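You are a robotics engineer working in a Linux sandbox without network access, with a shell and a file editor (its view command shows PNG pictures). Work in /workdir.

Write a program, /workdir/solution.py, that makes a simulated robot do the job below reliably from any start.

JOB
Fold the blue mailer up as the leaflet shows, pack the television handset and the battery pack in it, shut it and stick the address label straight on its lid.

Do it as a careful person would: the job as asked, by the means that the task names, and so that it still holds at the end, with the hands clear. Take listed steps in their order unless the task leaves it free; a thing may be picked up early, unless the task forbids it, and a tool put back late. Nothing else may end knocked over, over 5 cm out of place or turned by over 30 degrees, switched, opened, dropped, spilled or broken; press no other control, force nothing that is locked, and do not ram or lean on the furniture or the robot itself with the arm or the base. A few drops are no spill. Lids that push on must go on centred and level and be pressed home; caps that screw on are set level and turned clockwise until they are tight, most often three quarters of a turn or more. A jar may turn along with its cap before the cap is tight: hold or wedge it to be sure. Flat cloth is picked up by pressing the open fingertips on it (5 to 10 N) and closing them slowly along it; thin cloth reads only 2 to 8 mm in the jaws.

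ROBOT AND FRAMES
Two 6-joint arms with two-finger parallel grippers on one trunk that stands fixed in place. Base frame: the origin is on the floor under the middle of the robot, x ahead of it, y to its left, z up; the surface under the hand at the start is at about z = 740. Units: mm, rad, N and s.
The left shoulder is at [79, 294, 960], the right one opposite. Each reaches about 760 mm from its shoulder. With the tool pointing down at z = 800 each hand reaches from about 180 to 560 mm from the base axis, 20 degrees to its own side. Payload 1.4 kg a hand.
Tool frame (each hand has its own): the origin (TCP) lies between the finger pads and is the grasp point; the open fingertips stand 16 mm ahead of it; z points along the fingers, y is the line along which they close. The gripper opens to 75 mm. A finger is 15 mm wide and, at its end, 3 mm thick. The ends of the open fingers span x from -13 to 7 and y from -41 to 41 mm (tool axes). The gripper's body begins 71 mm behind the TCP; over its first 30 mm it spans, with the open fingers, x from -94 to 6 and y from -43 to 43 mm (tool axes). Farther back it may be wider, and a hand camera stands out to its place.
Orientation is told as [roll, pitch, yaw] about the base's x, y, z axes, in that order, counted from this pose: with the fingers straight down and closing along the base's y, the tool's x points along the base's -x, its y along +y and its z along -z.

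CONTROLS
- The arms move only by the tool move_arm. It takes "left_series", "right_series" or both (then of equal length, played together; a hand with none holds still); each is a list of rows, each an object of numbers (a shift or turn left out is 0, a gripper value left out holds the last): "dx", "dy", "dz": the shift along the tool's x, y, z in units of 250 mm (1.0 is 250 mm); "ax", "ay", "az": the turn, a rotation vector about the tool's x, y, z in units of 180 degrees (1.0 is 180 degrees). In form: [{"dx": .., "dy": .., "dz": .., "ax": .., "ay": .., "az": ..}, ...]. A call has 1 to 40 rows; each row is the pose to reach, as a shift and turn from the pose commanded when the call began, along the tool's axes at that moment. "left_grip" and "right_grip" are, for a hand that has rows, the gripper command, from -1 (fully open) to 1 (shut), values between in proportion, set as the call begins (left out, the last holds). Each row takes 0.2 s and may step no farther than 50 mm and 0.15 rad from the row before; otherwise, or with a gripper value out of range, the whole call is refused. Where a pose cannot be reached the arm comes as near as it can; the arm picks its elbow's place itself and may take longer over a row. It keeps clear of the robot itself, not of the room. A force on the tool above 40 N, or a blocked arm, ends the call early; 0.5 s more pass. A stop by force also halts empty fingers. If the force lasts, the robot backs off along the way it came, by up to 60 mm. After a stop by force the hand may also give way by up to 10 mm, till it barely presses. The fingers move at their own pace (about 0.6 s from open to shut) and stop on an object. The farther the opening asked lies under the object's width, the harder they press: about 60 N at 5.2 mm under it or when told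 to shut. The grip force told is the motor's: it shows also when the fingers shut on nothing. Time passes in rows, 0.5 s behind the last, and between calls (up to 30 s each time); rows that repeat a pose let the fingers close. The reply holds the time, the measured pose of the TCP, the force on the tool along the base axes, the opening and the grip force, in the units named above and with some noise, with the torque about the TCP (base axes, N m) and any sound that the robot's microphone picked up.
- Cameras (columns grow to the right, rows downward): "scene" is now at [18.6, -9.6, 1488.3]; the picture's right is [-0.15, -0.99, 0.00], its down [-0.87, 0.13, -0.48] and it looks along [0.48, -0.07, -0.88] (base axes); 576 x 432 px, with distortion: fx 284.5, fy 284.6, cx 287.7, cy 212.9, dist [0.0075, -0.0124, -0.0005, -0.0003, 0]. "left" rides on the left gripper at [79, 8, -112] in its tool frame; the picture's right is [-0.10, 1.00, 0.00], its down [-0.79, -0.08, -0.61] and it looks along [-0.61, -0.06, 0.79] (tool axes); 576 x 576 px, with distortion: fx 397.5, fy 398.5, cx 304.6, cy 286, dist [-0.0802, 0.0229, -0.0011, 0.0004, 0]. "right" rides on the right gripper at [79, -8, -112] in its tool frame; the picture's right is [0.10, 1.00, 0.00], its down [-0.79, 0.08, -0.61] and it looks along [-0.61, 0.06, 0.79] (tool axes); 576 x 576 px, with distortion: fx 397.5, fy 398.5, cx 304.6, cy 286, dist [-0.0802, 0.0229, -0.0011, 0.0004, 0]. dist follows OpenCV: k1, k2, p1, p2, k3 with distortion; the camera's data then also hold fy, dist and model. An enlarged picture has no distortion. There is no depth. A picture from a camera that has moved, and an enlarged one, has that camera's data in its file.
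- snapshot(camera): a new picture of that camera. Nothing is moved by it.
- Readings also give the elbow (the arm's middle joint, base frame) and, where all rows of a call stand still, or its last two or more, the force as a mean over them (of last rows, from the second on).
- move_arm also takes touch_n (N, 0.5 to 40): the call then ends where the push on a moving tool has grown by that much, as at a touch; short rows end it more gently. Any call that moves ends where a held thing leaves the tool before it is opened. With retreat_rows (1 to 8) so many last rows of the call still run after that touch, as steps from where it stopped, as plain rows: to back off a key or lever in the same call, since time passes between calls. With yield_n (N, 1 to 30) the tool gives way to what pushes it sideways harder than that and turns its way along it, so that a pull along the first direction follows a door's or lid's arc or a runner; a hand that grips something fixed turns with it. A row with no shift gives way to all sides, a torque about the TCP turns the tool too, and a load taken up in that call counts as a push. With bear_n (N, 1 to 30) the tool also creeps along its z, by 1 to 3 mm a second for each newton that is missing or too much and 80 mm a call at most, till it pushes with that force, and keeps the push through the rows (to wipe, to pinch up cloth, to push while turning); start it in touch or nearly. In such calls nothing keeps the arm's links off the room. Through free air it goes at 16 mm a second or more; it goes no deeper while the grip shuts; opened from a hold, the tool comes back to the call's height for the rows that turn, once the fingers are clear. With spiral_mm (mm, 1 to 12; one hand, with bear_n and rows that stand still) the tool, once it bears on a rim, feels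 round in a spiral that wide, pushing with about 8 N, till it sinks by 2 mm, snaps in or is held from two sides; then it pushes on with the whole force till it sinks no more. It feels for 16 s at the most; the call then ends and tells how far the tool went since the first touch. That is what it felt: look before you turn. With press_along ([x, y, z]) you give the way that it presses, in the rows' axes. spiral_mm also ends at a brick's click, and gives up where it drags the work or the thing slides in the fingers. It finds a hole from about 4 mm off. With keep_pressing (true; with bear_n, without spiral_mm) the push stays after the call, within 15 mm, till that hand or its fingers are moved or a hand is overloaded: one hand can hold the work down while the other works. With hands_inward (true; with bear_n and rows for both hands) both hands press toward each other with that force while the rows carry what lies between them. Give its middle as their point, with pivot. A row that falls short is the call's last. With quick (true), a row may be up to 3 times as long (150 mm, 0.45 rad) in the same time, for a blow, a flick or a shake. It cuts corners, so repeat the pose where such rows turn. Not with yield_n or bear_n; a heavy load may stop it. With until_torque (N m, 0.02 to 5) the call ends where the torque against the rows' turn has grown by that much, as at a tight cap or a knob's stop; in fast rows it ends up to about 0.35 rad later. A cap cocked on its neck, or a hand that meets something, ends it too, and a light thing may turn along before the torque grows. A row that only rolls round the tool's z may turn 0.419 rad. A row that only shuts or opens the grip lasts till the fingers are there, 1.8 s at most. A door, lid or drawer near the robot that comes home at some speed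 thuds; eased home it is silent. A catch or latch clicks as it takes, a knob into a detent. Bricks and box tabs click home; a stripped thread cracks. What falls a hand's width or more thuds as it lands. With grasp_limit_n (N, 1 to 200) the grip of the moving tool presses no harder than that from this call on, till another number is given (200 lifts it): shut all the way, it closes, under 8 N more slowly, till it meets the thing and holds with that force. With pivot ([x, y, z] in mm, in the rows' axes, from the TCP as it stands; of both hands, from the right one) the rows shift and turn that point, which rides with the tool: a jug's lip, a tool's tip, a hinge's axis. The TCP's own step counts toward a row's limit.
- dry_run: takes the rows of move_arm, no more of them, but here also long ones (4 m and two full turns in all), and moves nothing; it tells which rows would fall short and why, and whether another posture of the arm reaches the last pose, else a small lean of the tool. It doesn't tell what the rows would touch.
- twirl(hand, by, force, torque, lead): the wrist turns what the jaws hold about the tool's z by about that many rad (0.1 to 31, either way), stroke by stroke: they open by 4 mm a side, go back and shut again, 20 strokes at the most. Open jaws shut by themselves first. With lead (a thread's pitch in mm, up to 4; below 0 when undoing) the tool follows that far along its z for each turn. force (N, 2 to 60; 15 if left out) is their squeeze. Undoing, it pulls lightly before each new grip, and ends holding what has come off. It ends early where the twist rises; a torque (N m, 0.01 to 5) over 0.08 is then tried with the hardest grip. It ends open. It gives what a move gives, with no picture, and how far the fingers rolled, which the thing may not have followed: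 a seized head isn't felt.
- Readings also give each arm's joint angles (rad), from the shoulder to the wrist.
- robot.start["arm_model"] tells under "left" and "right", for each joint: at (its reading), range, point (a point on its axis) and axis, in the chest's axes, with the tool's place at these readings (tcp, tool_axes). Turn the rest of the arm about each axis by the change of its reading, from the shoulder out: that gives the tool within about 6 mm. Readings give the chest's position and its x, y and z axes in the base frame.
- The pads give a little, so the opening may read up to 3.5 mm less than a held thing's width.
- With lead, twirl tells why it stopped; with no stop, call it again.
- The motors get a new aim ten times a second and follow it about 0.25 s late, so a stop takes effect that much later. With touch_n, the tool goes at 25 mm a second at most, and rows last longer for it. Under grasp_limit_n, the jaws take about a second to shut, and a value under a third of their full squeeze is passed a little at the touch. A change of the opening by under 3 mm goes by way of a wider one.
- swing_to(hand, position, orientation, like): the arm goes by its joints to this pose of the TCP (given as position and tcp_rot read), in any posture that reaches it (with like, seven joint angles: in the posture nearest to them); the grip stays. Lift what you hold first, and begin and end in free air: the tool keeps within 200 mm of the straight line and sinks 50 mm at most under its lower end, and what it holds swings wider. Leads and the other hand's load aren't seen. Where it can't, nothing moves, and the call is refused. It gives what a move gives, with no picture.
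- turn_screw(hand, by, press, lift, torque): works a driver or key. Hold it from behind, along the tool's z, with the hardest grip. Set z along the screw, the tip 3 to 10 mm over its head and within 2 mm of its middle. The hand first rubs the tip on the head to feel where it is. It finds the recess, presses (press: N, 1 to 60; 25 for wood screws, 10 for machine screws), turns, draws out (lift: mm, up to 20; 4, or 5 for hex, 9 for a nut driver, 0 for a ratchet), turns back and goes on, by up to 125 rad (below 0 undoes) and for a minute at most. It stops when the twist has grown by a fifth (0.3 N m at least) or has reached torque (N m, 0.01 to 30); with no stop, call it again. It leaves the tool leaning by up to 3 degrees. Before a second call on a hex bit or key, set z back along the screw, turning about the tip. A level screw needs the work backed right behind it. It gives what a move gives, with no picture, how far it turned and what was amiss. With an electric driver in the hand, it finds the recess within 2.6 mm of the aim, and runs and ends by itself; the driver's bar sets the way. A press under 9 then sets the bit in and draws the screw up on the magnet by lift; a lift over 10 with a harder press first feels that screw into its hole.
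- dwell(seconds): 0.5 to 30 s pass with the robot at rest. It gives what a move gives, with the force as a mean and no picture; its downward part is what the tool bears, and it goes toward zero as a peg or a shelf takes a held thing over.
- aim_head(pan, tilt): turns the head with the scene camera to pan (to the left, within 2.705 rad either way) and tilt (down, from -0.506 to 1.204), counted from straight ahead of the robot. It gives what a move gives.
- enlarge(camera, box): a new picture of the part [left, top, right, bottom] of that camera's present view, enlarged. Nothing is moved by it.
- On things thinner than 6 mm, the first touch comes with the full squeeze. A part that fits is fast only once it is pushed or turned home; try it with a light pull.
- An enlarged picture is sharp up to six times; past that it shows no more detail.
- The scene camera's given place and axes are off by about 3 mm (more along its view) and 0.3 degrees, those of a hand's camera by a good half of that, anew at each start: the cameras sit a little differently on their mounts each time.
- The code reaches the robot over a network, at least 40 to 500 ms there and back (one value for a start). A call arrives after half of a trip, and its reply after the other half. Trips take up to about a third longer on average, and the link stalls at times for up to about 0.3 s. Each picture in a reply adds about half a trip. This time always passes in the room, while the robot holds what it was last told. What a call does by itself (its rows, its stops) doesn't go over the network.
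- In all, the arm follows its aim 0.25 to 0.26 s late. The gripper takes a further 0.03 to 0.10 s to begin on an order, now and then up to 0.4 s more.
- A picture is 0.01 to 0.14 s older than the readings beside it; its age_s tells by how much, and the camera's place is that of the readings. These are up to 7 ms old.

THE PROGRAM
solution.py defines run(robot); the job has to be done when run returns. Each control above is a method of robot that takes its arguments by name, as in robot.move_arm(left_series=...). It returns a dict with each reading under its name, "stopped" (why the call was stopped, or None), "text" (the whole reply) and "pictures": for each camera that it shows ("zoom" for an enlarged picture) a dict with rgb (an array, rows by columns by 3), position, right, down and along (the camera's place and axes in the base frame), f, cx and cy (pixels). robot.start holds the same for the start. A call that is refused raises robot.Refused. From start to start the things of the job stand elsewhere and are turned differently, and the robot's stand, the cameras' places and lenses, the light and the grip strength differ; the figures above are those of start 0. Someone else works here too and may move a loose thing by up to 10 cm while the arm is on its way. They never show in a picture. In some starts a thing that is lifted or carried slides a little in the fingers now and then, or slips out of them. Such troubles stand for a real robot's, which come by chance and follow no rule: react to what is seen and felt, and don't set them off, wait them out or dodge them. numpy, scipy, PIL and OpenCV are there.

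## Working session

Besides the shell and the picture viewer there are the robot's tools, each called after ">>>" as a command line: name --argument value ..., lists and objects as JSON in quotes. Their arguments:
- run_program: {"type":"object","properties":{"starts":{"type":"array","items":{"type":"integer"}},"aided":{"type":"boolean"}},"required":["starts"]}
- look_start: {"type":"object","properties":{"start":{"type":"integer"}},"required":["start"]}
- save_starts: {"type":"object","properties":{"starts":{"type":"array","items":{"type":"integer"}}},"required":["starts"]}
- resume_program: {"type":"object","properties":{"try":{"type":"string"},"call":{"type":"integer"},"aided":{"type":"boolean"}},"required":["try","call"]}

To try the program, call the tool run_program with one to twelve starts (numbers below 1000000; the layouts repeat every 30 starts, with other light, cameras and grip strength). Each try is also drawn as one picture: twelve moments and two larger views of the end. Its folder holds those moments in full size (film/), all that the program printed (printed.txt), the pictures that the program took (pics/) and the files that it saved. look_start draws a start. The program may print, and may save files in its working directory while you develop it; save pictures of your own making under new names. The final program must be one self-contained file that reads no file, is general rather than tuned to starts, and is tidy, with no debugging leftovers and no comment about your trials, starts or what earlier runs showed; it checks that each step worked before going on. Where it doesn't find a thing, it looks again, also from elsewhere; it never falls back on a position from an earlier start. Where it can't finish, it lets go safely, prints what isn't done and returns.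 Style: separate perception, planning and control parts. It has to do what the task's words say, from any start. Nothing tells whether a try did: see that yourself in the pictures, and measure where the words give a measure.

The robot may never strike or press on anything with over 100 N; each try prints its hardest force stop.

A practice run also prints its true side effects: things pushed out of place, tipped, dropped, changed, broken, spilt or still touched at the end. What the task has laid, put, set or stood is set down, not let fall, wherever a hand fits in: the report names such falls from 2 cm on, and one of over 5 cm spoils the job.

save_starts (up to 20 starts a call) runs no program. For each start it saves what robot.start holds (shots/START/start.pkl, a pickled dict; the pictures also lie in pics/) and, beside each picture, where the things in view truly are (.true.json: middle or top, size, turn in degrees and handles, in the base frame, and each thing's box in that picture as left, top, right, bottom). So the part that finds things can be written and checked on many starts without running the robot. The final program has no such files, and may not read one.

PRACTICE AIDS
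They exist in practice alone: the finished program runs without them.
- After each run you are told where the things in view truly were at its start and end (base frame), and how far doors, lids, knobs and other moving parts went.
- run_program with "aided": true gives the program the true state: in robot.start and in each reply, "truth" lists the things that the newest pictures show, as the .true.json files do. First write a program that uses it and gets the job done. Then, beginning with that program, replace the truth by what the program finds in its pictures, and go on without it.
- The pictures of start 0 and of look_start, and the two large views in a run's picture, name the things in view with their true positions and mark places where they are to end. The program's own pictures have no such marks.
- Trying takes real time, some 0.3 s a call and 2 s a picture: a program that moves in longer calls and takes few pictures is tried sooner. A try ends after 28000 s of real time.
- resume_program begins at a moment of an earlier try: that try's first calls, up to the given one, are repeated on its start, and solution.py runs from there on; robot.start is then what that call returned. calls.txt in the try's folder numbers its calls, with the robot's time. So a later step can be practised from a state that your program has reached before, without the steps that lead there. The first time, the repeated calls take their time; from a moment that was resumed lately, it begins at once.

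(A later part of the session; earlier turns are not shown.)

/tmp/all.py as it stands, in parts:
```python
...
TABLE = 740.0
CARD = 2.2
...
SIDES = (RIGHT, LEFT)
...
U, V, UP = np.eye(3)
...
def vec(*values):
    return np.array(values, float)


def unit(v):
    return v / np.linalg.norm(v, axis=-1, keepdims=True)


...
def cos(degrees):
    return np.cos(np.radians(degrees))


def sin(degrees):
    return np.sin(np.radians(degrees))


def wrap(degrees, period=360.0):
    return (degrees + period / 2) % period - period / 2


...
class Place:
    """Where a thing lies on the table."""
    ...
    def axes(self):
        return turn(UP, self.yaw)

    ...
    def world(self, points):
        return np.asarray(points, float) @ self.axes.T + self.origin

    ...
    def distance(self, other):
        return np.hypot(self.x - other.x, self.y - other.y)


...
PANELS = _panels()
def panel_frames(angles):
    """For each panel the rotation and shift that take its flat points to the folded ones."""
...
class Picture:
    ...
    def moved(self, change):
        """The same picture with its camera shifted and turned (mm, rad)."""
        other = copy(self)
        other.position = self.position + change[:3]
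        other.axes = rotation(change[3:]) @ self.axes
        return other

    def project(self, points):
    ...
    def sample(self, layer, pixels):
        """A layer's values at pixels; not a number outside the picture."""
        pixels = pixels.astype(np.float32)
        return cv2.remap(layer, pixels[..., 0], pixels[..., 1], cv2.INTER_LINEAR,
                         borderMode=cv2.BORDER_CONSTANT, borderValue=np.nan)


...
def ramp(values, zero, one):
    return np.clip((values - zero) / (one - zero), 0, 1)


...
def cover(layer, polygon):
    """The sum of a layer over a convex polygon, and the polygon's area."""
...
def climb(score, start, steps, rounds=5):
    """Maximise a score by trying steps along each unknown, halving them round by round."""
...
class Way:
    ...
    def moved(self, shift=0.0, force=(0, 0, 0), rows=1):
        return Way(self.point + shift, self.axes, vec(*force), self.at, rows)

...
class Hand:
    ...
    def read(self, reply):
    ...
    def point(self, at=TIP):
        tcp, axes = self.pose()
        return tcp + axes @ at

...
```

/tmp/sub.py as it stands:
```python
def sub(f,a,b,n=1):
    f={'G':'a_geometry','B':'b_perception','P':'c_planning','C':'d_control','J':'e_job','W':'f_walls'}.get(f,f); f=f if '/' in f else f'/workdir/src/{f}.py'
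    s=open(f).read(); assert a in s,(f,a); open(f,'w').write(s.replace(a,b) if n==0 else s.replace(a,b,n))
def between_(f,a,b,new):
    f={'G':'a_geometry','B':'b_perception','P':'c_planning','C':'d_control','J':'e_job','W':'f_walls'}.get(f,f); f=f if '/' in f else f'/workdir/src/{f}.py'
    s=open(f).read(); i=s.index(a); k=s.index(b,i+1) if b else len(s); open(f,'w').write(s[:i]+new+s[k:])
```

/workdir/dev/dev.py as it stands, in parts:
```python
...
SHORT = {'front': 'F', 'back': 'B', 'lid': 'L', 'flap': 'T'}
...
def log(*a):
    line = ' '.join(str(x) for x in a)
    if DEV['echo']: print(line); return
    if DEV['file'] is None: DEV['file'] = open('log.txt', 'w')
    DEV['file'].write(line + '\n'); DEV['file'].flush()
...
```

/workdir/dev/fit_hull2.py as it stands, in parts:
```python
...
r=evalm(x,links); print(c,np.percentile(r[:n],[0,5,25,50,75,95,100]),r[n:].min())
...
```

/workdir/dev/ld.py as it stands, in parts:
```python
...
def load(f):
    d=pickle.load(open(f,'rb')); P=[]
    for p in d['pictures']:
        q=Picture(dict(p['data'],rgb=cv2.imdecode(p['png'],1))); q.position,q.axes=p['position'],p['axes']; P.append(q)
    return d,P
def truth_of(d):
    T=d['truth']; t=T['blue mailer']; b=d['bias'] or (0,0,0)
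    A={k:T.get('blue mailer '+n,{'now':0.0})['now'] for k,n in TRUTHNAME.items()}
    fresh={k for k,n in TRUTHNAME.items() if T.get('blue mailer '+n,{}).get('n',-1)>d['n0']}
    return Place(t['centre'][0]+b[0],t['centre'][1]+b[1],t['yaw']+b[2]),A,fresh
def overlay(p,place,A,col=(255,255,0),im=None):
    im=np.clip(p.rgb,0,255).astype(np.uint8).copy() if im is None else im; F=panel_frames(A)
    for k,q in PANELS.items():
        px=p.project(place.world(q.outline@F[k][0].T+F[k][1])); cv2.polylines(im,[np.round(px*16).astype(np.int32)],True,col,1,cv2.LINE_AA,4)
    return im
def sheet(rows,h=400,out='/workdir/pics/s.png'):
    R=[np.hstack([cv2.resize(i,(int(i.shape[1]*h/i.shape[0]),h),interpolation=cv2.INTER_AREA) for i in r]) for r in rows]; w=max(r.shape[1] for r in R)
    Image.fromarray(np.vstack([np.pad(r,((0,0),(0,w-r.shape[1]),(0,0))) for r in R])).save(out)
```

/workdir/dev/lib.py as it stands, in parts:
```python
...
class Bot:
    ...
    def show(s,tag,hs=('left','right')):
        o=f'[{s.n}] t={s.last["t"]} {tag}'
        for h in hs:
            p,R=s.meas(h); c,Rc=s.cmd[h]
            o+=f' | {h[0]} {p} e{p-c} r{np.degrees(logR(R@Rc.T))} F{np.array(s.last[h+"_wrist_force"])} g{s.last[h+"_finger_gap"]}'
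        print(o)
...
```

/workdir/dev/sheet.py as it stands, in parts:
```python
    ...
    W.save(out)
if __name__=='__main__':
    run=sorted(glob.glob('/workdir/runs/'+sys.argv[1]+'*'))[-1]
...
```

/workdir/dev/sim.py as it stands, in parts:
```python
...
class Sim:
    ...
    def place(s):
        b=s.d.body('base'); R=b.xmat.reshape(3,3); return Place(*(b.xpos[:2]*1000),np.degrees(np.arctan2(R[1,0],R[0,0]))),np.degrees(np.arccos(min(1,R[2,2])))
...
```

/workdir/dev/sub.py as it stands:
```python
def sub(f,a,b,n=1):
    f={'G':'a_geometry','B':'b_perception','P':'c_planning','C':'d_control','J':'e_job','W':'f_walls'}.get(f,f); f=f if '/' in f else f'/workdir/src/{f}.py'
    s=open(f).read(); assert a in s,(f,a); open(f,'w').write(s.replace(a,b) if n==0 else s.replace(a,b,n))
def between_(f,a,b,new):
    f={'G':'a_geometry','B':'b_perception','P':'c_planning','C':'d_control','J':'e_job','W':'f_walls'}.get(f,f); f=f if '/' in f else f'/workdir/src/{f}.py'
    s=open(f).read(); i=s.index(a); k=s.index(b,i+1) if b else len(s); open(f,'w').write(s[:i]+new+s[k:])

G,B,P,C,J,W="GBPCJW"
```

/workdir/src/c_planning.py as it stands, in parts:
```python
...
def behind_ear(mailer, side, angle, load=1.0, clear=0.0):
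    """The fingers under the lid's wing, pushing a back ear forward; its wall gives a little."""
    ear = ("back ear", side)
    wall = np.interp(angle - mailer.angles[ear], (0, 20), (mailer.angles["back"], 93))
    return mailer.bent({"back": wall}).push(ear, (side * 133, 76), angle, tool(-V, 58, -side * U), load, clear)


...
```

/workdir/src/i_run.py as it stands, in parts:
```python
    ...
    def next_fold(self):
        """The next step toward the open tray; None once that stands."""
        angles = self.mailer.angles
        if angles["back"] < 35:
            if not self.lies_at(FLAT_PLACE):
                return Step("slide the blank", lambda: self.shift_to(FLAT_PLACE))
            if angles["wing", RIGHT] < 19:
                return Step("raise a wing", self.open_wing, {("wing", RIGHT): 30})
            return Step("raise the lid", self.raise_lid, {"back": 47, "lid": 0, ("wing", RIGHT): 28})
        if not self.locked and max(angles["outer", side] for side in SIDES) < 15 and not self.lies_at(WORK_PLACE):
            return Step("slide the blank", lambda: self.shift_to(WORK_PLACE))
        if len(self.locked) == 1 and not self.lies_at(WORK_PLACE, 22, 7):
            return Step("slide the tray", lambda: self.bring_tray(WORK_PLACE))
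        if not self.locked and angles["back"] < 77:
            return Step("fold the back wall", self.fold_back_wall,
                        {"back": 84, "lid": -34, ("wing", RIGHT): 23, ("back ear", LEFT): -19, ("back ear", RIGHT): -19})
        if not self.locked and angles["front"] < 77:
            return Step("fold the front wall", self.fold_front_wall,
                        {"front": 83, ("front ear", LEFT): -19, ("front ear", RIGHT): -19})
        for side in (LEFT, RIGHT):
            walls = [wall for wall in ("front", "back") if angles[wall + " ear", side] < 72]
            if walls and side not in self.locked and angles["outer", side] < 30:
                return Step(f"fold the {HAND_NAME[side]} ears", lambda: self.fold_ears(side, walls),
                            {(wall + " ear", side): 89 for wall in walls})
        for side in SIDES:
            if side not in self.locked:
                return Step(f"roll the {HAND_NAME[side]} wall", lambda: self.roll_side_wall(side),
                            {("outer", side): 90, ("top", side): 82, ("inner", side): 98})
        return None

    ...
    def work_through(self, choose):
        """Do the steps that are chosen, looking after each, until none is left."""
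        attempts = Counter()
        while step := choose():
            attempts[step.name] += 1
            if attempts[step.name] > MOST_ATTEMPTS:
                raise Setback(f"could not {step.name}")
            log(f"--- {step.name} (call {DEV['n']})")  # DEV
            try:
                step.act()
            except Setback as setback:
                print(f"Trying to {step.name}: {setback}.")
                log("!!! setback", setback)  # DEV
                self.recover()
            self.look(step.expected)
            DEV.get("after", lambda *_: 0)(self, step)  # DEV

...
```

View /workdir/pics/s.png

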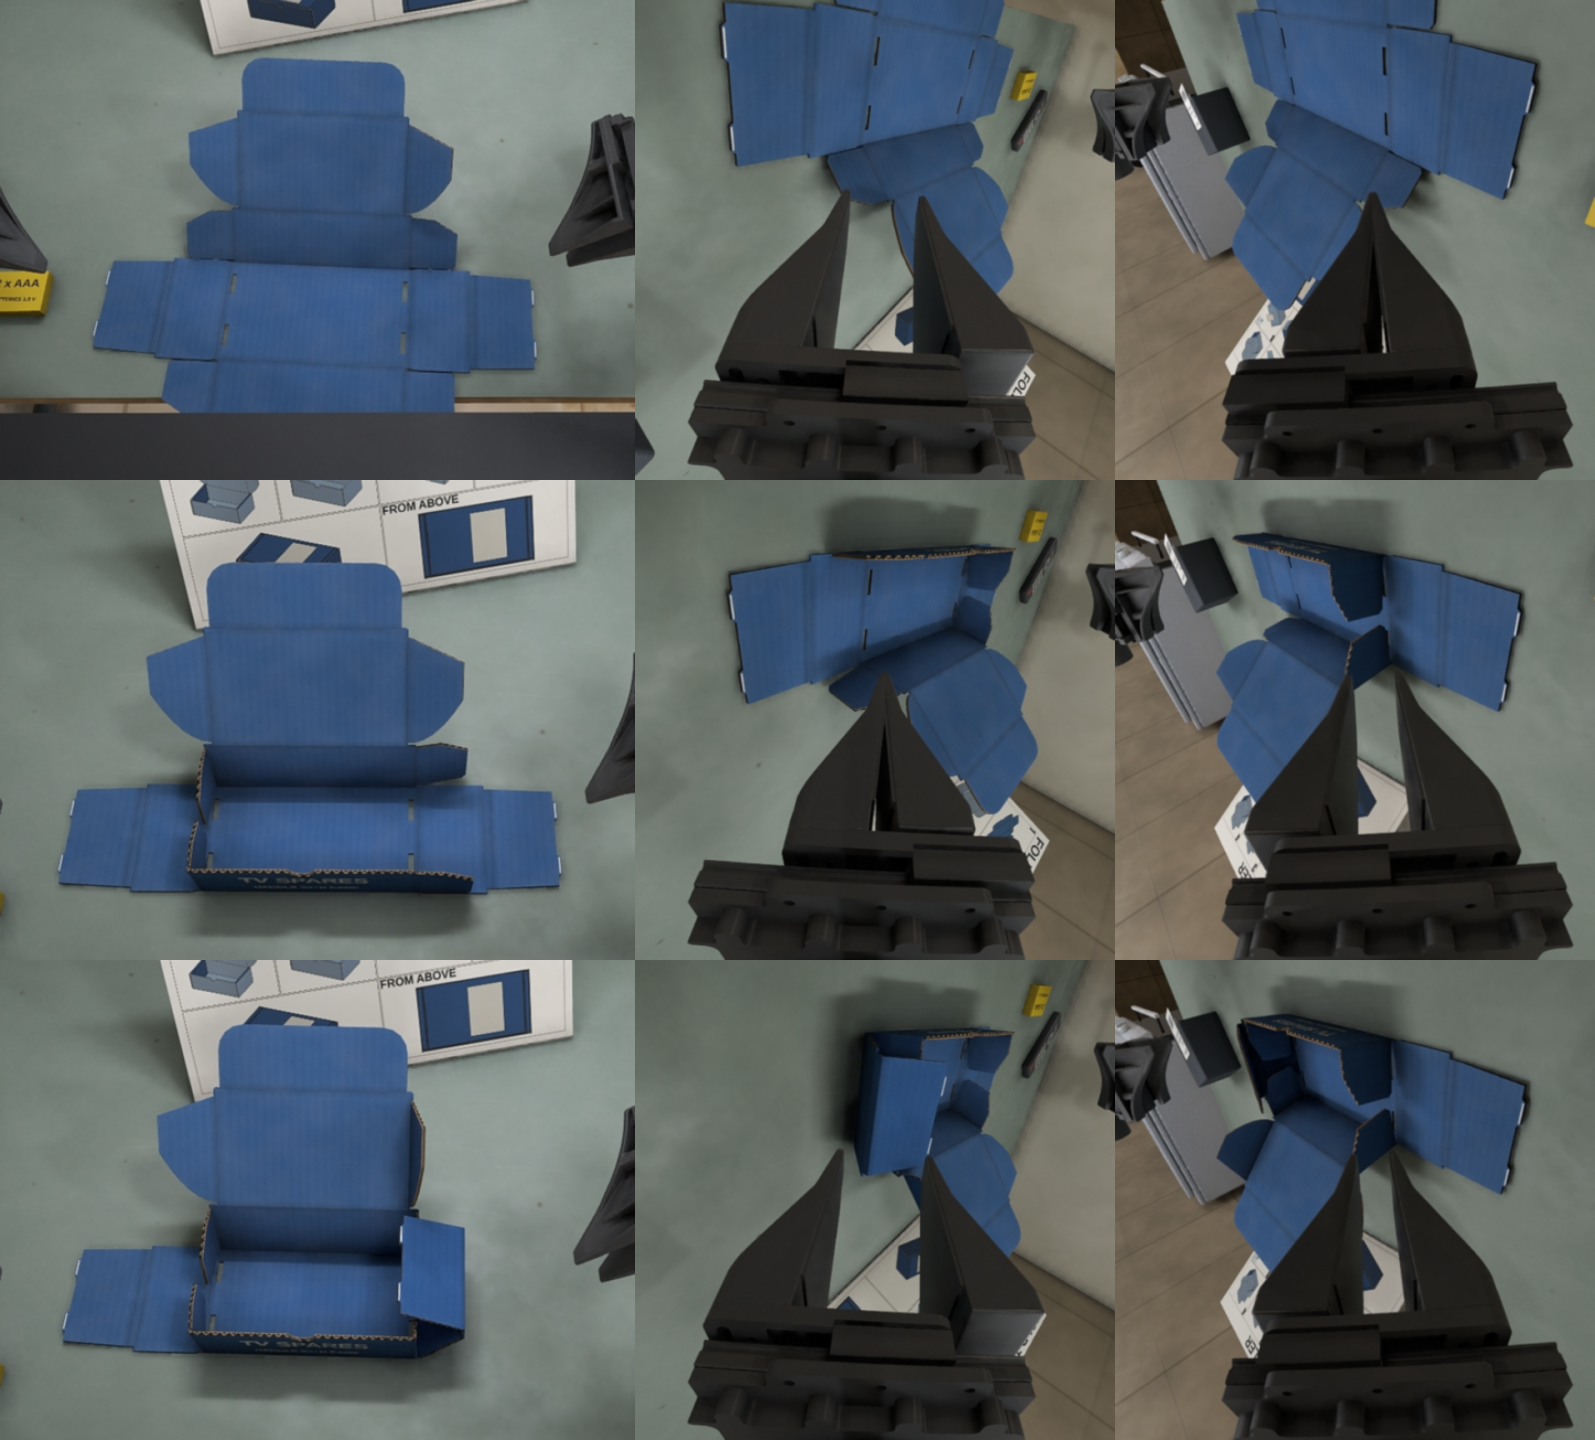

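```bash
cd /workdir; cat > src/b_tray.py <<'E'


# ======================================================================================
# Perception: the place of the mailer and the angles of its creases
# ======================================================================================

NAMES = list(PANELS)
DIRECTIONS = 12             # in which edges are looked for
EDGE_FLOOR = 0.3            # the strength below which a missing edge counts against a fit


def _panel_map():
    """The number of the panel at each mm of the flat blank."""
    numbers = np.full((600, 600), -1, np.int32)
    for index, panel in enumerate(PANELS.values()):
        cv2.fillPoly(numbers, [np.round((panel.outline[:, 1::-1] + 300) * 16).astype(np.int32)], index, shift=4)
    return numbers


def _edge_pieces():
    """Short pieces of the panels' edges: their panels, their two ends and how well they show."""
    owners, ends, weights = [], [], []
    for index, (name, panel) in enumerate(PANELS.items()):
        for a, b in zip(panel.outline, np.roll(panel.outline, -1, 0)):
            cuts = np.linspace(a, b, int(np.ceil(np.linalg.norm(b - a) / 11)) + 1)
            for pair in zip(cuts, cuts[1:]):
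                u, v, _ = (np.mean(pair, 0) + 1.2 * np.cross(unit(b - a), UP) + 300).round().astype(int)
                neighbour = NAMES[PANEL_MAP[u, v]] if PANEL_MAP[u, v] >= 0 else name
                if PANELS[neighbour].parent != name:
                    owners.append(index)
                    ends.append(pair)
                    weights.append(0.5 if neighbour == panel.parent else 1.0)
    return np.array(owners), np.array(ends), np.array(weights)


PANEL_MAP = _panel_map()
PIECE_OWNERS, PIECE_ENDS, PIECE_WEIGHTS = _edge_pieces()
CORNER_OWNERS = np.concatenate([[index] * len(panel.outline) for index, panel in enumerate(PANELS.values())])
CORNERS = np.vstack([panel.outline for panel in PANELS.values()])
CORNER_SPLITS = np.flatnonzero(np.diff(CORNER_OWNERS)) + 1


class Shape:
    """The mailer at a place and with its creases at some angles, in the base frame."""

    def __init__(self, place, angles):
        frames = panel_frames(angles)
        self.axes = place.axes @ np.array([frames[name][0] for name in NAMES])
        self.shifts = place.world([frames[name][1] for name in NAMES])
        self.corners = (self.axes[CORNER_OWNERS] @ CORNERS[..., None])[..., 0] + self.shifts[CORNER_OWNERS]
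        self.ends = PIECE_ENDS @ self.axes[PIECE_OWNERS].transpose(0, 2, 1) + self.shifts[PIECE_OWNERS, None]

    def hidden(self, eye):
        """Which pieces of the edges are behind panels, as seen from a point."""
        eyes = (eye - self.shifts)[:, None] @ self.axes
        rays = (self.ends.mean(1) - eye) @ self.axes
        share = (CARD / 2 - eyes[..., 2]) / (rays[..., 2] + 1e-9)
        u, v = (np.clip(eyes[..., i] + share * rays[..., i] + 300.5, 0, 599).astype(int) for i in range(2))
        before = (share > 0) & ((1 - share) * np.abs(rays[..., 2]) > 1.0)
        return (before & (PANEL_MAP[u, v] == np.arange(len(NAMES))[:, None])).any(0)


class Evidence:
    """What one picture says of where card is, and of where edges are."""

    def __init__(self, picture, ignored=False):
        self.picture = picture
        self.scale = picture.focal[0] / np.linalg.norm(picture.position - vec(400, 0, TABLE + 40))
        card = ramp(picture.blue, 0.25, 0.55)
        hand = ramp(picture.light, 0.75, 0.5) * ramp(picture.green, -0.03, -0.08) * (1 - card)
        hand = cv2.morphologyEx(hand, cv2.MORPH_OPEN, np.ones((7, 7)))
        unknown = cv2.dilate(np.maximum(hand, np.float32(ignored)), np.ones((5, 5)))
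        self.card = cv2.resize((2 * card - 1) * (1 - unknown), None, fx=0.5, fy=0.5, interpolation=cv2.INTER_AREA)
        self.edges = np.vstack([(layer - EDGE_FLOOR) * (1 - unknown) for layer in self._edge_layers()])

    def _edge_layers(self):
        """For each direction, from 0 to 1, how strong an edge runs along it."""
        colours = np.log(self.picture.rgb + 10)
        dx, dy = (cv2.Sobel(colours, -1, *order, scale=1 / 8) for order in ((1, 0), (0, 1)))
        xx, xy, yy = (cv2.GaussianBlur((a * b).mean(2), (0, 0), 1.2) for a, b in ((dx, dx), (dx, dy), (dy, dy)))
        for angle in np.arange(DIRECTIONS) * 360 / DIRECTIONS:
            across = np.sqrt(np.maximum(np.float32(cos(angle)) * (yy - xx) - np.float32(2 * sin(angle)) * xy, 0))
            keen = (across ** 2 / (np.hypot(yy - xx, 2 * xy) + 1e-9)) ** 2
            strength = keen * across / (across + 0.025)
            yield cv2.GaussianBlur(strength, (0, 0), 1.0)

    def score(self, shape, tilt):
        """How well a shape agrees with the picture, if the camera is turned a little."""
        picture = self.picture.moved(np.r_[0, 0, 0, self.picture.axes @ np.radians(tilt)])
        mask = np.zeros(self.card.shape, np.uint8)
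        for outline in np.split(np.round(picture.project(shape.corners) * 8 - 4).astype(np.int32), CORNER_SPLITS):
            cv2.fillConvexPoly(mask, outline, 1, shift=4)
        area = cv2.mean(self.card, mask)[0] * cv2.countNonZero(mask) * 4 / self.scale ** 2
        ends = picture.project(shape.ends)
        middles, runs = ends.mean(1), ends[:, 1] - ends[:, 0]
        shown = ((middles > 1) & (middles < picture.size - 2)).all(1) & ~shape.hidden(picture.position)
        layer = np.round(np.arctan2(runs[:, 1], runs[:, 0]) * DIRECTIONS / np.pi) % DIRECTIONS
        middles[:, 1] += layer * picture.size[1]
        strengths = np.where(shown, picture.sample(self.edges, middles[None])[0], 0)
        return area / 6 + strengths @ (PIECE_WEIGHTS * np.hypot(*runs.T)) / self.scale


CREASES = ["back", "lid", "front", "flap"] + [(part, side) for part in (
    "outer", "inner", "wing", "front ear", "back ear") for side in SIDES]
RANGES = {"back": (0, 104), "lid": (-52, 100), "front": (0, 104), "flap": (-8, 112), "outer": (0, 104),
          "inner": (0, 184), "wing": (-8, 120), "front ear": (-24, 112), "back ear": (-24, 112)}
LINKED = [("back", "lid"), ("lid", "flap")] + [(("outer", side), ("inner", side)) for side in SIDES]


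def pack_angles(angles):
    """The angles as unknowns of a fit; the two creases at a side wall's top count as one."""
    return vec(*(angles[name] + (angles["top", name[1]] if name[0] == "inner" else 0) for name in CREASES))


def unpack_angles(values):
    angles = dict(zip(CREASES, values.tolist()))
    for side in SIDES:
        angles["top", side] = angles["inner", side] = angles["inner", side] / 2
    return angles


class MailerFit:
    """Finds the mailer in pictures (the head's first) from a place and guesses of its angles.

    The unknowns are the place, the angles, and a small turn of each hand's camera.
    """
    ANGLES = slice(3, 3 + len(CREASES))

    def __init__(self, views, place, guesses):
        self.views = views
        self.guesses = np.array([pack_angles(angles) for angles in guesses])
        self.count = self.ANGLES.stop + 3 * (len(views) - 1)
        starts = [np.r_[place.x, place.y, place.yaw, guess, np.zeros(3 * len(views) - 3)] for guess in self.guesses]
        self.values = max(starts, key=self.score)

    def score(self, values):
        shape = Shape(Place(*values[:3]), unpack_angles(values[self.ANGLES]))
        tilts = np.r_[0, 0, 0, values[self.ANGLES.stop:]].reshape(-1, 3)
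        surprise = np.abs(values[self.ANGLES] - self.guesses).min(0)
        return (sum(view.score(shape, tilt) for view, tilt in zip(self.views, tilts))
                - (22 * surprise / (surprise + 25)).sum() - 6 * (tilts ** 2).sum())

    def move(self, *names):
        """A unit change of one crease, which a second one may undo."""
        change = np.zeros(self.count)
        change[[3 + CREASES.index(name) for name in names]] = (1, -1)[:len(names)]
        return change

    def shift(self, size, rounds):
        steps = np.eye(self.count)[:3] * vec(size, size, size / 2.5)[:, None]
        self.values = climb(self.score, self.values, steps, rounds)[0]

    def aim(self):
        steps = np.eye(self.count)[self.ANGLES.stop:] * 0.6
        self.values = climb(self.score, self.values, steps, 1)[0]

    def scan(self):
        """Try each crease through its whole range, and each of the guesses for it."""
        for names in [(name,) for name in CREASES] + LINKED:
            move, index = self.move(*names), CREASES.index(names[0])
            low, high = RANGES[names[0] if names[0] in RANGES else names[0][0]]
            angles = np.r_[np.arange(low, high + 1, 6), self.guesses[:, index], self.values[3 + index]]
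            self.values = max((self.values + move * (a - self.values[3 + index]) for a in angles), key=self.score)

    def refine(self, rounds):
        eye = np.eye(self.count)
        steps = np.vstack([eye[:3] * vec(2, 2, 0.8)[:, None], eye[self.ANGLES] * 3, eye[self.ANGLES.stop:] * 0.3]
                          + [3 * self.move(*names) for names in LINKED])
        self.values = climb(self.score, self.values, steps, rounds)[0]

    def solve(self):
        self.shift(16, 3)
        self.aim()
        for rounds in (1, 2):
            self.scan()
            self.refine(rounds)
        return Place(*self.values[:3]), unpack_angles(self.values[self.ANGLES])
E
cat > /tmp/l1.py <<'E'
import sys
exec(open('/workdir/dev/ld.py').read())
from multiprocessing import Pool
cv2.setNumThreads(1)
def fit(f):
    d,P=load(f); pl,A,fr=truth_of(d); t=time.time(); prior=d['prior']; g=[prior[1],{**prior[1],**d['expected']}]
    m=MailerFit([Evidence(p) for p in P],Place(**prior[0]),g); got,B=m.solve()
    return d,P,pl,A,fr,m,got,B,time.time()-t
def one(f):
    d,P,pl,A,fr,m,got,B,t=fit(f); e=pack_angles(B)-pack_angles(A); o=f"{f[14:-4].replace('_start',':').replace('/look_',':')} {t:.0f}s {got.x-pl.x:.0f},{got.y-pl.y:.0f},{wrap(got.yaw-pl.yaw):.0f} "
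    bad=[f"{SHORT[k]}{'' if k in fr else '?'}={a:.0f}{x:+.0f}" for k,a,x in zip(CREASES,pack_angles(A),e) if abs(x)>(6 if k in fr else 9)]
    return o+' '.join(bad), bool(bad) or got.distance(pl)>3.5, np.r_[got.x-pl.x,got.y-pl.y,wrap(got.yaw-pl.yaw),np.where([k in fr for k in CREASES],e,np.nan),t]
if __name__=='__main__':
    F=sorted(glob.glob(sys.argv[1]))[::int(sys.argv[2])]
    with Pool(2) as Q: R=Q.map(one,F)
    print('\n'.join(r[0] for r in R if r[1])); E=np.array([r[2] for r in R]); print(len(R),['x','y','yaw']+[SHORT[k] for k in CREASES]); print(np.nanmedian(E,0)); print(np.nanpercentile(np.abs(E),85,axis=0))
E
time python3 /tmp/l1.py '/workdir/runs/08[23]*/look_*.pkl' 3
```

```text
083:17:0247 3s 1,-3,-1 T?=0+10
083:17:0353 4s 0,-4,0 
083:17:0434 4s -2,-4,0 
083:17:0491 3s -1,-4,0 
083:18:0276 3s 1,1,-0 B?=93-10 L?=-45+13
083:2:0191 3s -1,1,-0 Lw=-1+29
083:4:0277 3s -1,-1,1 Lw?=1+39
083:4:0311 2s -3,-1,0 Lw=0+8
083:4:0475 3s 0,-2,1 Lw=0+43
083:7:0134 3s 0,-4,0 
083:7:0246 3s -2,-4,0 
083:7:0296 3s 0,-4,0 
41 ['x', 'y', 'yaw', 'B', 'L', 'F', 'T', 'Ro', 'Lo', 'Ri', 'Li', 'Rw', 'Lw', 'Rfe', 'Lfe', 'Rbe', 'Lbe']
[ 0.   0.   0.   nan  nan  nan  nan  0.   0.  -0.   0.1  2.3  0.7  0.   1.4  0.   1.7  2.8]
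[1.  3.  0.6 nan nan nan nan 0.7 0.2 2.4 1.9 4.2 5.3 2.6 2.7 2.8 3.3 3.3]/tmp/l1.py:16: RuntimeWarning: All-NaN slice encountered
  print('\n'.join(r[0] for r in R if r[1])); E=np.array([r[2] for r in R]); print(len(R),['x','y','yaw']+[SHORT[k] for k in CREASES]); print(np.nanmedian(E,0)); print(np.nanpercentile(np.abs(E),85,axis=0))
numpy/lib/_nanfunctions_impl.py:1617: RuntimeWarning: All-NaN slice encountered
  return fnb._ureduce(a,

real	1m7.881s
user	1m57.764s
sys	0m1.529s
```

```bash
cd /workdir; cat > /tmp/v2.py <<'E'
exec(open('/tmp/l1.py').read().split("if __name__")[0])
rows=[]
for a in sys.argv[1:]:
    r,s,n=a.split(':'); d,P,pl,A,fr,m,got,B,t=fit(f'/workdir/runs/{r}_start{s}/look_{n}.pkl'); tilts=np.r_[0,0,0,m.values[m.ANGLES.stop:]].reshape(-1,3); print(tilts.ravel(),m.score(m.values),len(P))
    rows.append([overlay(p.moved(np.r_[0,0,0,p.axes@np.radians(t)]),got,B) for p,t in zip(P,tilts)]); print(d['expected'],{SHORT[k]:round(v) for k,v in B.items()})
sheet(rows,440)
E
python3 /tmp/v2.py 083:4:0475 083:2:0191
```

```text
[ 0.   0.   0.  -0.1  0.8  0.1 -0.3 -0.6  0.7] 29409.708464391668 3
{('outer', 1): 90, ('top', 1): 82, ('inner', 1): 98} {'B': 81, 'L': -33, 'F': 81, 'T': 4, 'Ro': 52, 'Lo': 0, 'Ri': 56, 'Li': 1, 'Rw': 20, 'Lw': 43, 'Rfe': 87, 'Lfe': 90, 'Rbe': 88, 'Lbe': 92, 'Rt': 56, 'Lt': 1}
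[ 0.   0.   0.   0.   0.4  0.4 -0.6 -0.3  0. ] 35124.97789972788 3
{('front ear', -1): 89, ('back ear', -1): 89} {'B': 80, 'L': -33, 'F': 86, 'T': 4, 'Ro': 0, 'Lo': 0, 'Ri': 0, 'Li': 1, 'Rw': 20, 'Lw': 28, 'Rfe': 0, 'Lfe': 94, 'Rbe': -8, 'Lbe': 92, 'Rt': 0, 'Lt': 1}
```

View /workdir/pics/s.png

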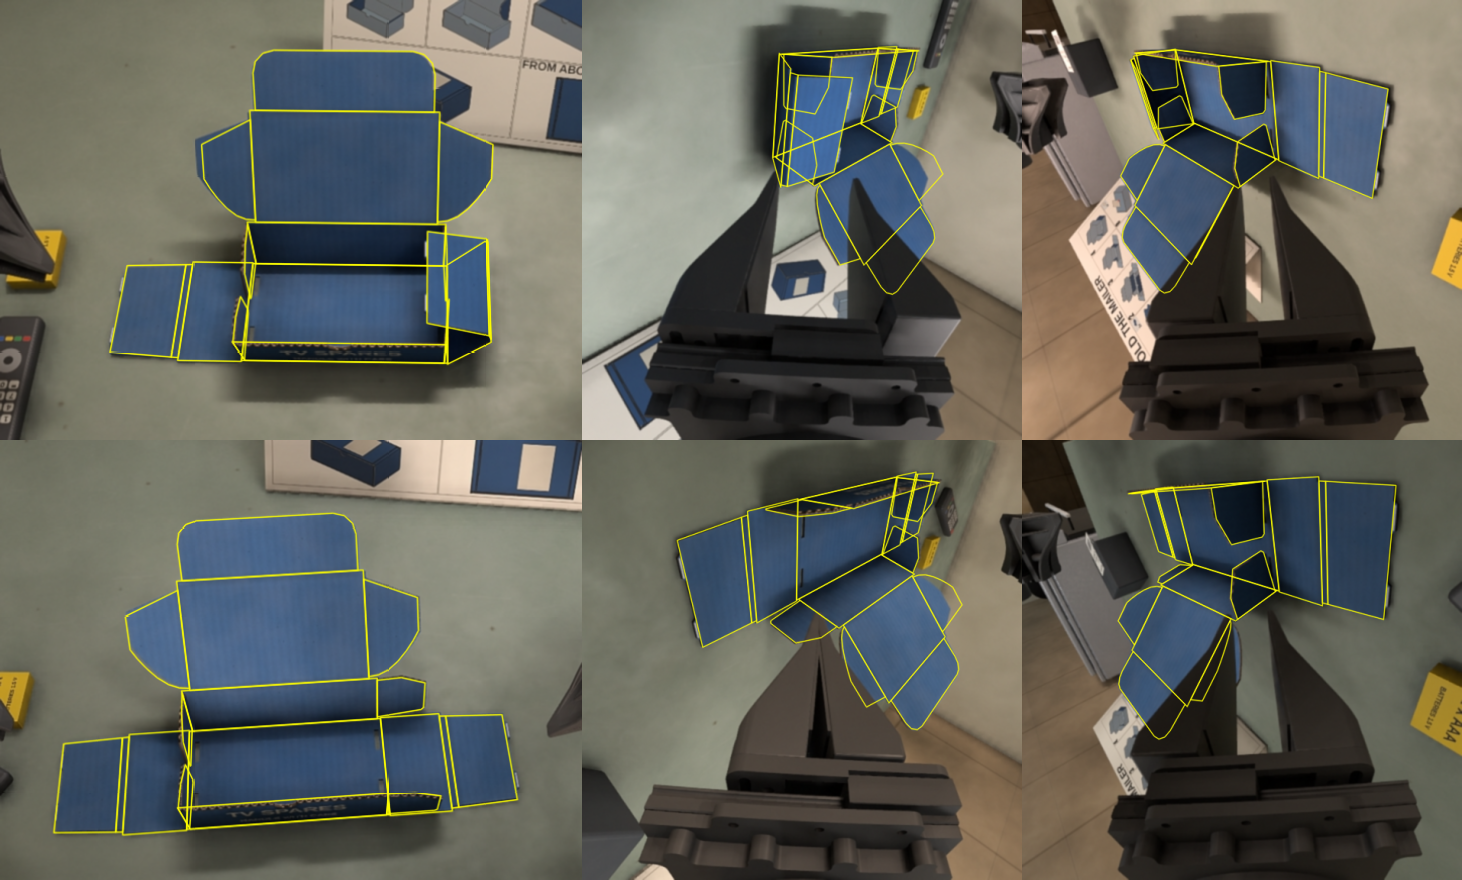

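```bash
cd /workdir; cat > /tmp/v3.py <<'E'
exec(open('/workdir/dev/ld.py').read())
rows=[]
for a in ('083:4:0475','083:2:0191'):
    r,s,n=a.split(':'); d,P=load(f'/workdir/runs/{r}_start{s}/look_{n}.pkl'); row=[]
    for side,p in zip(SIDES,P[1:]):
        (tcp,ax),gap=d['hands'][side]; e=Evidence(p); im=cv2.resize(np.dstack([(e.card*120+128).astype(np.uint8)]*3),(576,576))
        for s in(1,-1):
            pts=np.array([(x,s*(gap/2+y),z) for x,y,z in((8,-1,18),(8,6,18),(-13,6,18),(-13,-1,18),(22,-1,-66),(22,33,-66),(-25,33,-66),(-25,-1,-66),(10,25,-40))])
            cv2.polylines(im,[cv2.convexHull(p.project(tcp+pts@ax.T).round().astype(np.int32))],True,(255,0,0),1)
        row.append(im); print(gap,[ (p.green[y,x].round(2),p.light[y,x].round(2)) for x,y in((240,380),(100,60),(300,500))])
    rows.append(row)
sheet([rows[0]+rows[1]],380)
E
python3 /tmp/v3.py
```

```text
35.4 [(np.float32(-0.06), np.float32(0.39)), (np.float32(-0.02), np.float32(1.09)), (np.float32(-0.15), np.float32(0.44))]
14.0 [(np.float32(-0.1), np.float32(0.22)), (np.float32(-0.15), np.float32(0.2)), (np.float32(-0.13), np.float32(0.24))]
0.3 [(np.float32(-0.16), np.float32(0.73)), (np.float32(0.01), np.float32(1.03)), (np.float32(-0.14), np.float32(0.42))]
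17.6 [(np.float32(0.02), np.float32(0.1)), (np.float32(-0.01), np.float32(0.95)), (np.float32(-0.15), np.float32(0.25))]
```

View /workdir/pics/s.png

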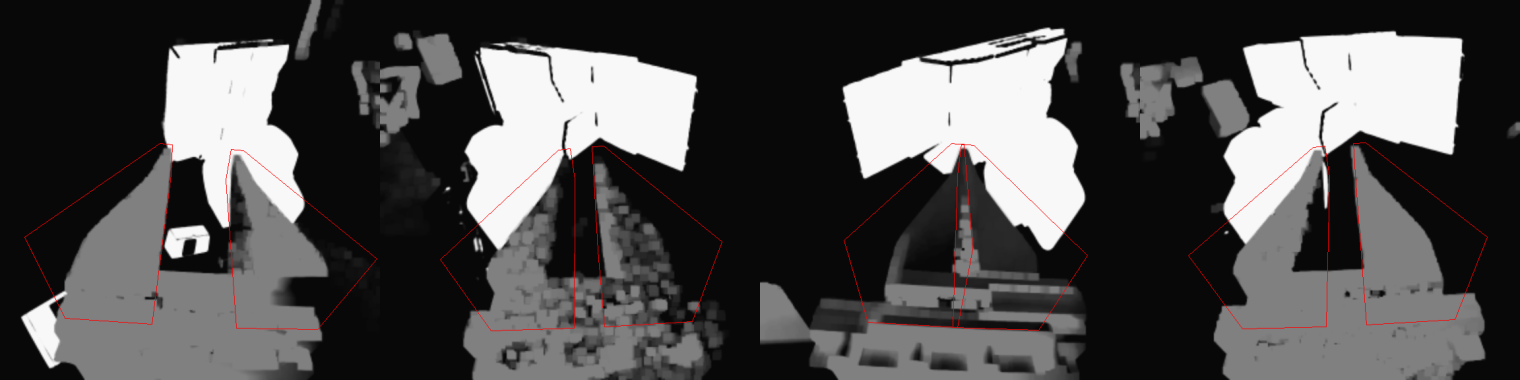

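```bash
cd /workdir; cat > /tmp/e5.py <<'E'
exec(open('/workdir/dev/sub.py').read())
T='/workdir/src/b_tray.py'
between_(T,"class Evidence:","        self.card = cv2.resize",'''def hand_mask(picture, hands):
    """The pixels that hands, each given by its TCP, axes and opening, may cover."""
    finger = ((8, -1, 18), (8, 6, 18), (-13, 6, 18), (-13, -1, 18), (12, 18, -42),
              (22, -1, -66), (22, 33, -66), (-25, 33, -66), (-25, -1, -66))
    body = [(x, y, z) for x in (-95, 25) for y in (-65, 65) for z in (-64, -110, -190)]
    mask = np.zeros(picture.light.shape, np.float32)
    for tcp, axes, gap in hands:
        for part in [body] + [[(x, side * (gap / 2 + y), z) for x, y, z in finger] for side in SIDES]:
            points = tcp + np.array(part) @ axes.T
            points = points[(points - picture.position) @ picture.axes[:, 2] > 20]
            if len(points):
                cv2.fillConvexPoly(mask, cv2.convexHull(picture.project(points).astype(np.int32)), 1)
    return mask


class Evidence:
    """What one picture says of where card is, and of where edges are."""

    def __init__(self, picture, hands):
        self.picture = picture
        self.scale = picture.focal[0] / np.linalg.norm(picture.position - vec(400, 0, TABLE + 40))
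        card = ramp(picture.blue, 0.25, 0.55)
        dark = ramp(picture.light, 0.75, 0.5) * ramp(picture.green, -0.03, -0.08)
        unknown = cv2.morphologyEx(np.maximum(dark, hand_mask(picture, hands)) * (1 - card),
                                   cv2.MORPH_OPEN, np.ones((5, 5)))
        unknown = cv2.dilate(unknown, np.ones((5, 5)))
''')
s=open('/tmp/l1.py').read().replace("Evidence(p)","Evidence(p,[(*h[0],h[1]) for h in d['hands'].values()])"); open('/tmp/l1.py','w').write(s)
E
python3 /tmp/e5.py; time python3 /tmp/l1.py '/workdir/runs/08[23]*/look_*.pkl' 1 2>/dev/null | grep -v "s [-0-9]*,-[34],[-0-9]* $"
```

```text
083:17:0247 2s 1,-3,-1 T?=0+10
083:17:0325 2s 1,-2,-0 B?=88-17
083:17:0334 2s 1,-4,1 B?=88-16
083:17:0393 3s 0,-5,0 Rbe=88-15
083:17:0434 2s -2,-5,0 Rbe=86-10
083:17:0474 2s 0,-4,0 Rfe=88-7 Rbe=88-10
083:17:0491 3s -1,-4,0 Rfe=89-6 Rbe=88-16
083:18:0276 3s 1,1,-0 B?=93-10 L?=-45+13
083:18:0285 3s -1,0,-1 B?=93-12 L?=-45+12
083:18:0361 3s 0,0,0 Rfe=90-10
083:18:0395 3s 0,0,-0 Li=2+7
083:18:0459 2s -2,0,-1 Rbe=84-10
083:2:0101 2s -1,-1,0 T?=0+31
083:2:0230 2s -4,0,0 
083:2:0294 3s -2,1,0 Ro=90+6 Rfe=90-7
083:4:0267 3s -1,-1,0 Li=0+7
083:4:0410 2s 0,-2,1 Rbe?=89-14
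083:4:0441 3s 0,-2,1 Rbe=88-13
121 ['x', 'y', 'yaw', 'B', 'L', 'F', 'T', 'Ro', 'Lo', 'Ri', 'Li', 'Rw', 'Lw', 'Rfe', 'Lfe', 'Rbe', 'Lbe']
[ 0.  -1.   0.   nan  nan  1.4  nan  0.   0.   0.   0.   1.6  0.1  0.   1.5  0.1  1.8  2.5]
[1.  3.  0.8 nan nan 2.5 nan 0.4 0.4 2.1 1.7 4.1 2.3 3.  2.9 3.2 3.6 2.7]
real	2m42.931s
user	5m1.539s
sys	0m3.595s
```

```bash
cd /workdir; cat > /tmp/l2.py <<'E'
exec(open('/tmp/l1.py').read().split("if __name__")[0])
def two(f):
    d,P,pl,A,fr,m,got,B,t=fit(f); o=f"{f[14:-4]} bias {vec(*d['bias'])} at {pl.x:.0f}: all {got.x-pl.x:.1f},{got.y-pl.y:.1f}"
    v=m.values.copy(); views=m.views; shape=lambda p:Shape(Place(*p),B)
    r=climb(lambda p:views[0].score(shape(p),np.zeros(3)),v[:3],np.diag([2,2,.8]),4)[0]; o+=f' scene {r[0]-pl.x:.1f},{r[1]-pl.y:.1f}'
    for w in views[1:]:
        S=Shape(pl,B); p0=w.picture
        def sc(q): w.picture=p0.moved(np.r_[q[:3],0,0,0]); return w.score(S,q[3:])-.02*(q[:3]**2).sum()-6*(q[3:]**2).sum()
        q=climb(sc,np.zeros(6),np.vstack([np.diag([3,3,3,.5,.5,.5]),np.c_[(p0.axes[:,[1,0]]*(1,-1)).T*4,np.eye(3)[:2]*.9]]),4)[0]; o+=f' hand {q}'
    return o
F=[sorted(glob.glob(f'/workdir/runs/083_start{s}/look_*.pkl'))[i] for s in(17,7,2,4,18) for i in(0,5,11)]
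with Pool(2) as Q: print('\n'.join(Q.map(two,F)))
E
python3 /tmp/l2.py; python3 /tmp/v2.py 083:2:0101 083:17:0334 >/dev/null
```

```text
083_start17/look_0161 bias [14.7 -5.8 -1.4] at 308: all 0.0,0.0 scene 0.5,0.0 hand [ 0.1  0.9 -0.4  0.   0.3  0. ] hand [ 0.4  0.2 -1.7 -0.5 -0.2  0.1]
083_start17/look_0230 bias [14.7 -5.8 -1.4] at 411: all -1.0,-4.0 scene -1.0,-3.8 hand [ 0.8  3.3  2.7  0.2  0.5 -0.2] hand [-0.5  3.4 -1.6 -0.5 -0.5  0.1]
083_start17/look_0334 bias [14.7 -5.8 -1.4] at 406: all 1.0,-4.0 scene 0.0,-3.5 hand [-2.3  3.6  0.2 -0.2  0.7 -0.6] hand [ 2.2  4.8 -3.5  0.  -1.1  0.3]
083_start7/look_0089 bias [ 3.3 -3.6 -1.7] at 303: all 0.0,0.0 scene 0.2,0.0 hand [-1.7  1.2 -1.8 -0.5  0.5 -0.5] hand [ 1.6  1.  -1.1  0.1 -0.2 -0.1]
083_start7/look_0167 bias [ 3.3 -3.6 -1.7] at 410: all 1.0,-3.0 scene 0.2,-2.8 hand [-1.   2.2  0.6  0.1  0.5  0.2] hand [ 2.5  4.4  5.4  0.8 -0.2  0.8]
083_start7/look_0279 bias [ 3.3 -3.6 -1.7] at 413: all 0.0,-4.0 scene -0.5,-3.2 hand [-1.2  3.6 -3.2 -0.5  0.9 -0.3] hand [ 1.2  5.5  0.7  0.3 -0.5  0.2]
083_start2/look_0076 bias [ 7.3 -3.1 -0.2] at 308: all -1.0,0.0 scene 0.5,-0.5 hand [ 2.8  0.2 -1.2  0.1  0.5  0.5] hand [ 0.9  0.8  0.1 -0.7 -0.5  0.1]
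083_start2/look_0150 bias [ 7.3 -3.1 -0.2] at 403: all 0.0,0.0 scene 0.2,-0.5 hand [-0.6 -0.4  0.6 -0.1  0.6  0.1] hand [ 2.5  2.3  0.3 -0.1 -0.7  0.2]
083_start2/look_0284 bias [ 7.3 -3.1 -0.2] at 401: all -2.0,-1.0 scene -0.8,-0.2 hand [-0.7  0.1  1.8 -0.2  0.1  0.4] hand [ 5.1  0.5  3.8  0.1 -0.3  0.6]
083_start4/look_0135 bias [-5.7 -3.6 -0.7] at 298: all 0.0,0.0 scene 0.5,-0.2 hand [ 2.8  0.  -0.9  0.1  0.5  0.4] hand [ 1.1  0.9  0.8 -0.3 -0.1  0.1]
083_start4/look_0209 bias [-5.7 -3.6 -0.7] at 431: all -1.0,-1.0 scene -0.5,-0.8 hand [-0.4  2.1 -0.7 -0.3  0.5  0.3] hand [ 4.7  3.   1.   0.5 -0.5  0.1]
083_start4/look_0287 bias [-5.7 -3.6 -0.7] at 421: all -1.0,-1.0 scene -0.5,-1.5 hand [0.  1.9 3.  0.  0.  0.6] hand [ 3.6  1.5 -1.3  0.1 -0.6  0.4]
083_start18/look_0121 bias [-0.7  0.9  0.2] at 300: all 0.0,1.0 scene 0.0,1.0 hand [ 0.1 -1.4  3.4  0.   0.2  0. ] hand [ 2.2 -0.   2.2 -0.1 -0.3 -0.2]
083_start18/look_0199 bias [-0.7  0.9  0.2] at 408: all 0.0,-1.0 scene 0.5,-0.2 hand [ 1.8 -1.4  4.6  0.6  0.5 -0.4] hand [-0.7  1.   3.3 -0.  -0.2 -0.3]
083_start18/look_0304 bias [-0.7  0.9  0.2] at 416: all 0.0,0.0 scene 0.2,-0.2 hand [-0.2 -1.4  0.9 -0.1  0.6 -0.1] hand [ 0.9  0.1  0.1 -0.3 -0.5 -0.4]
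```

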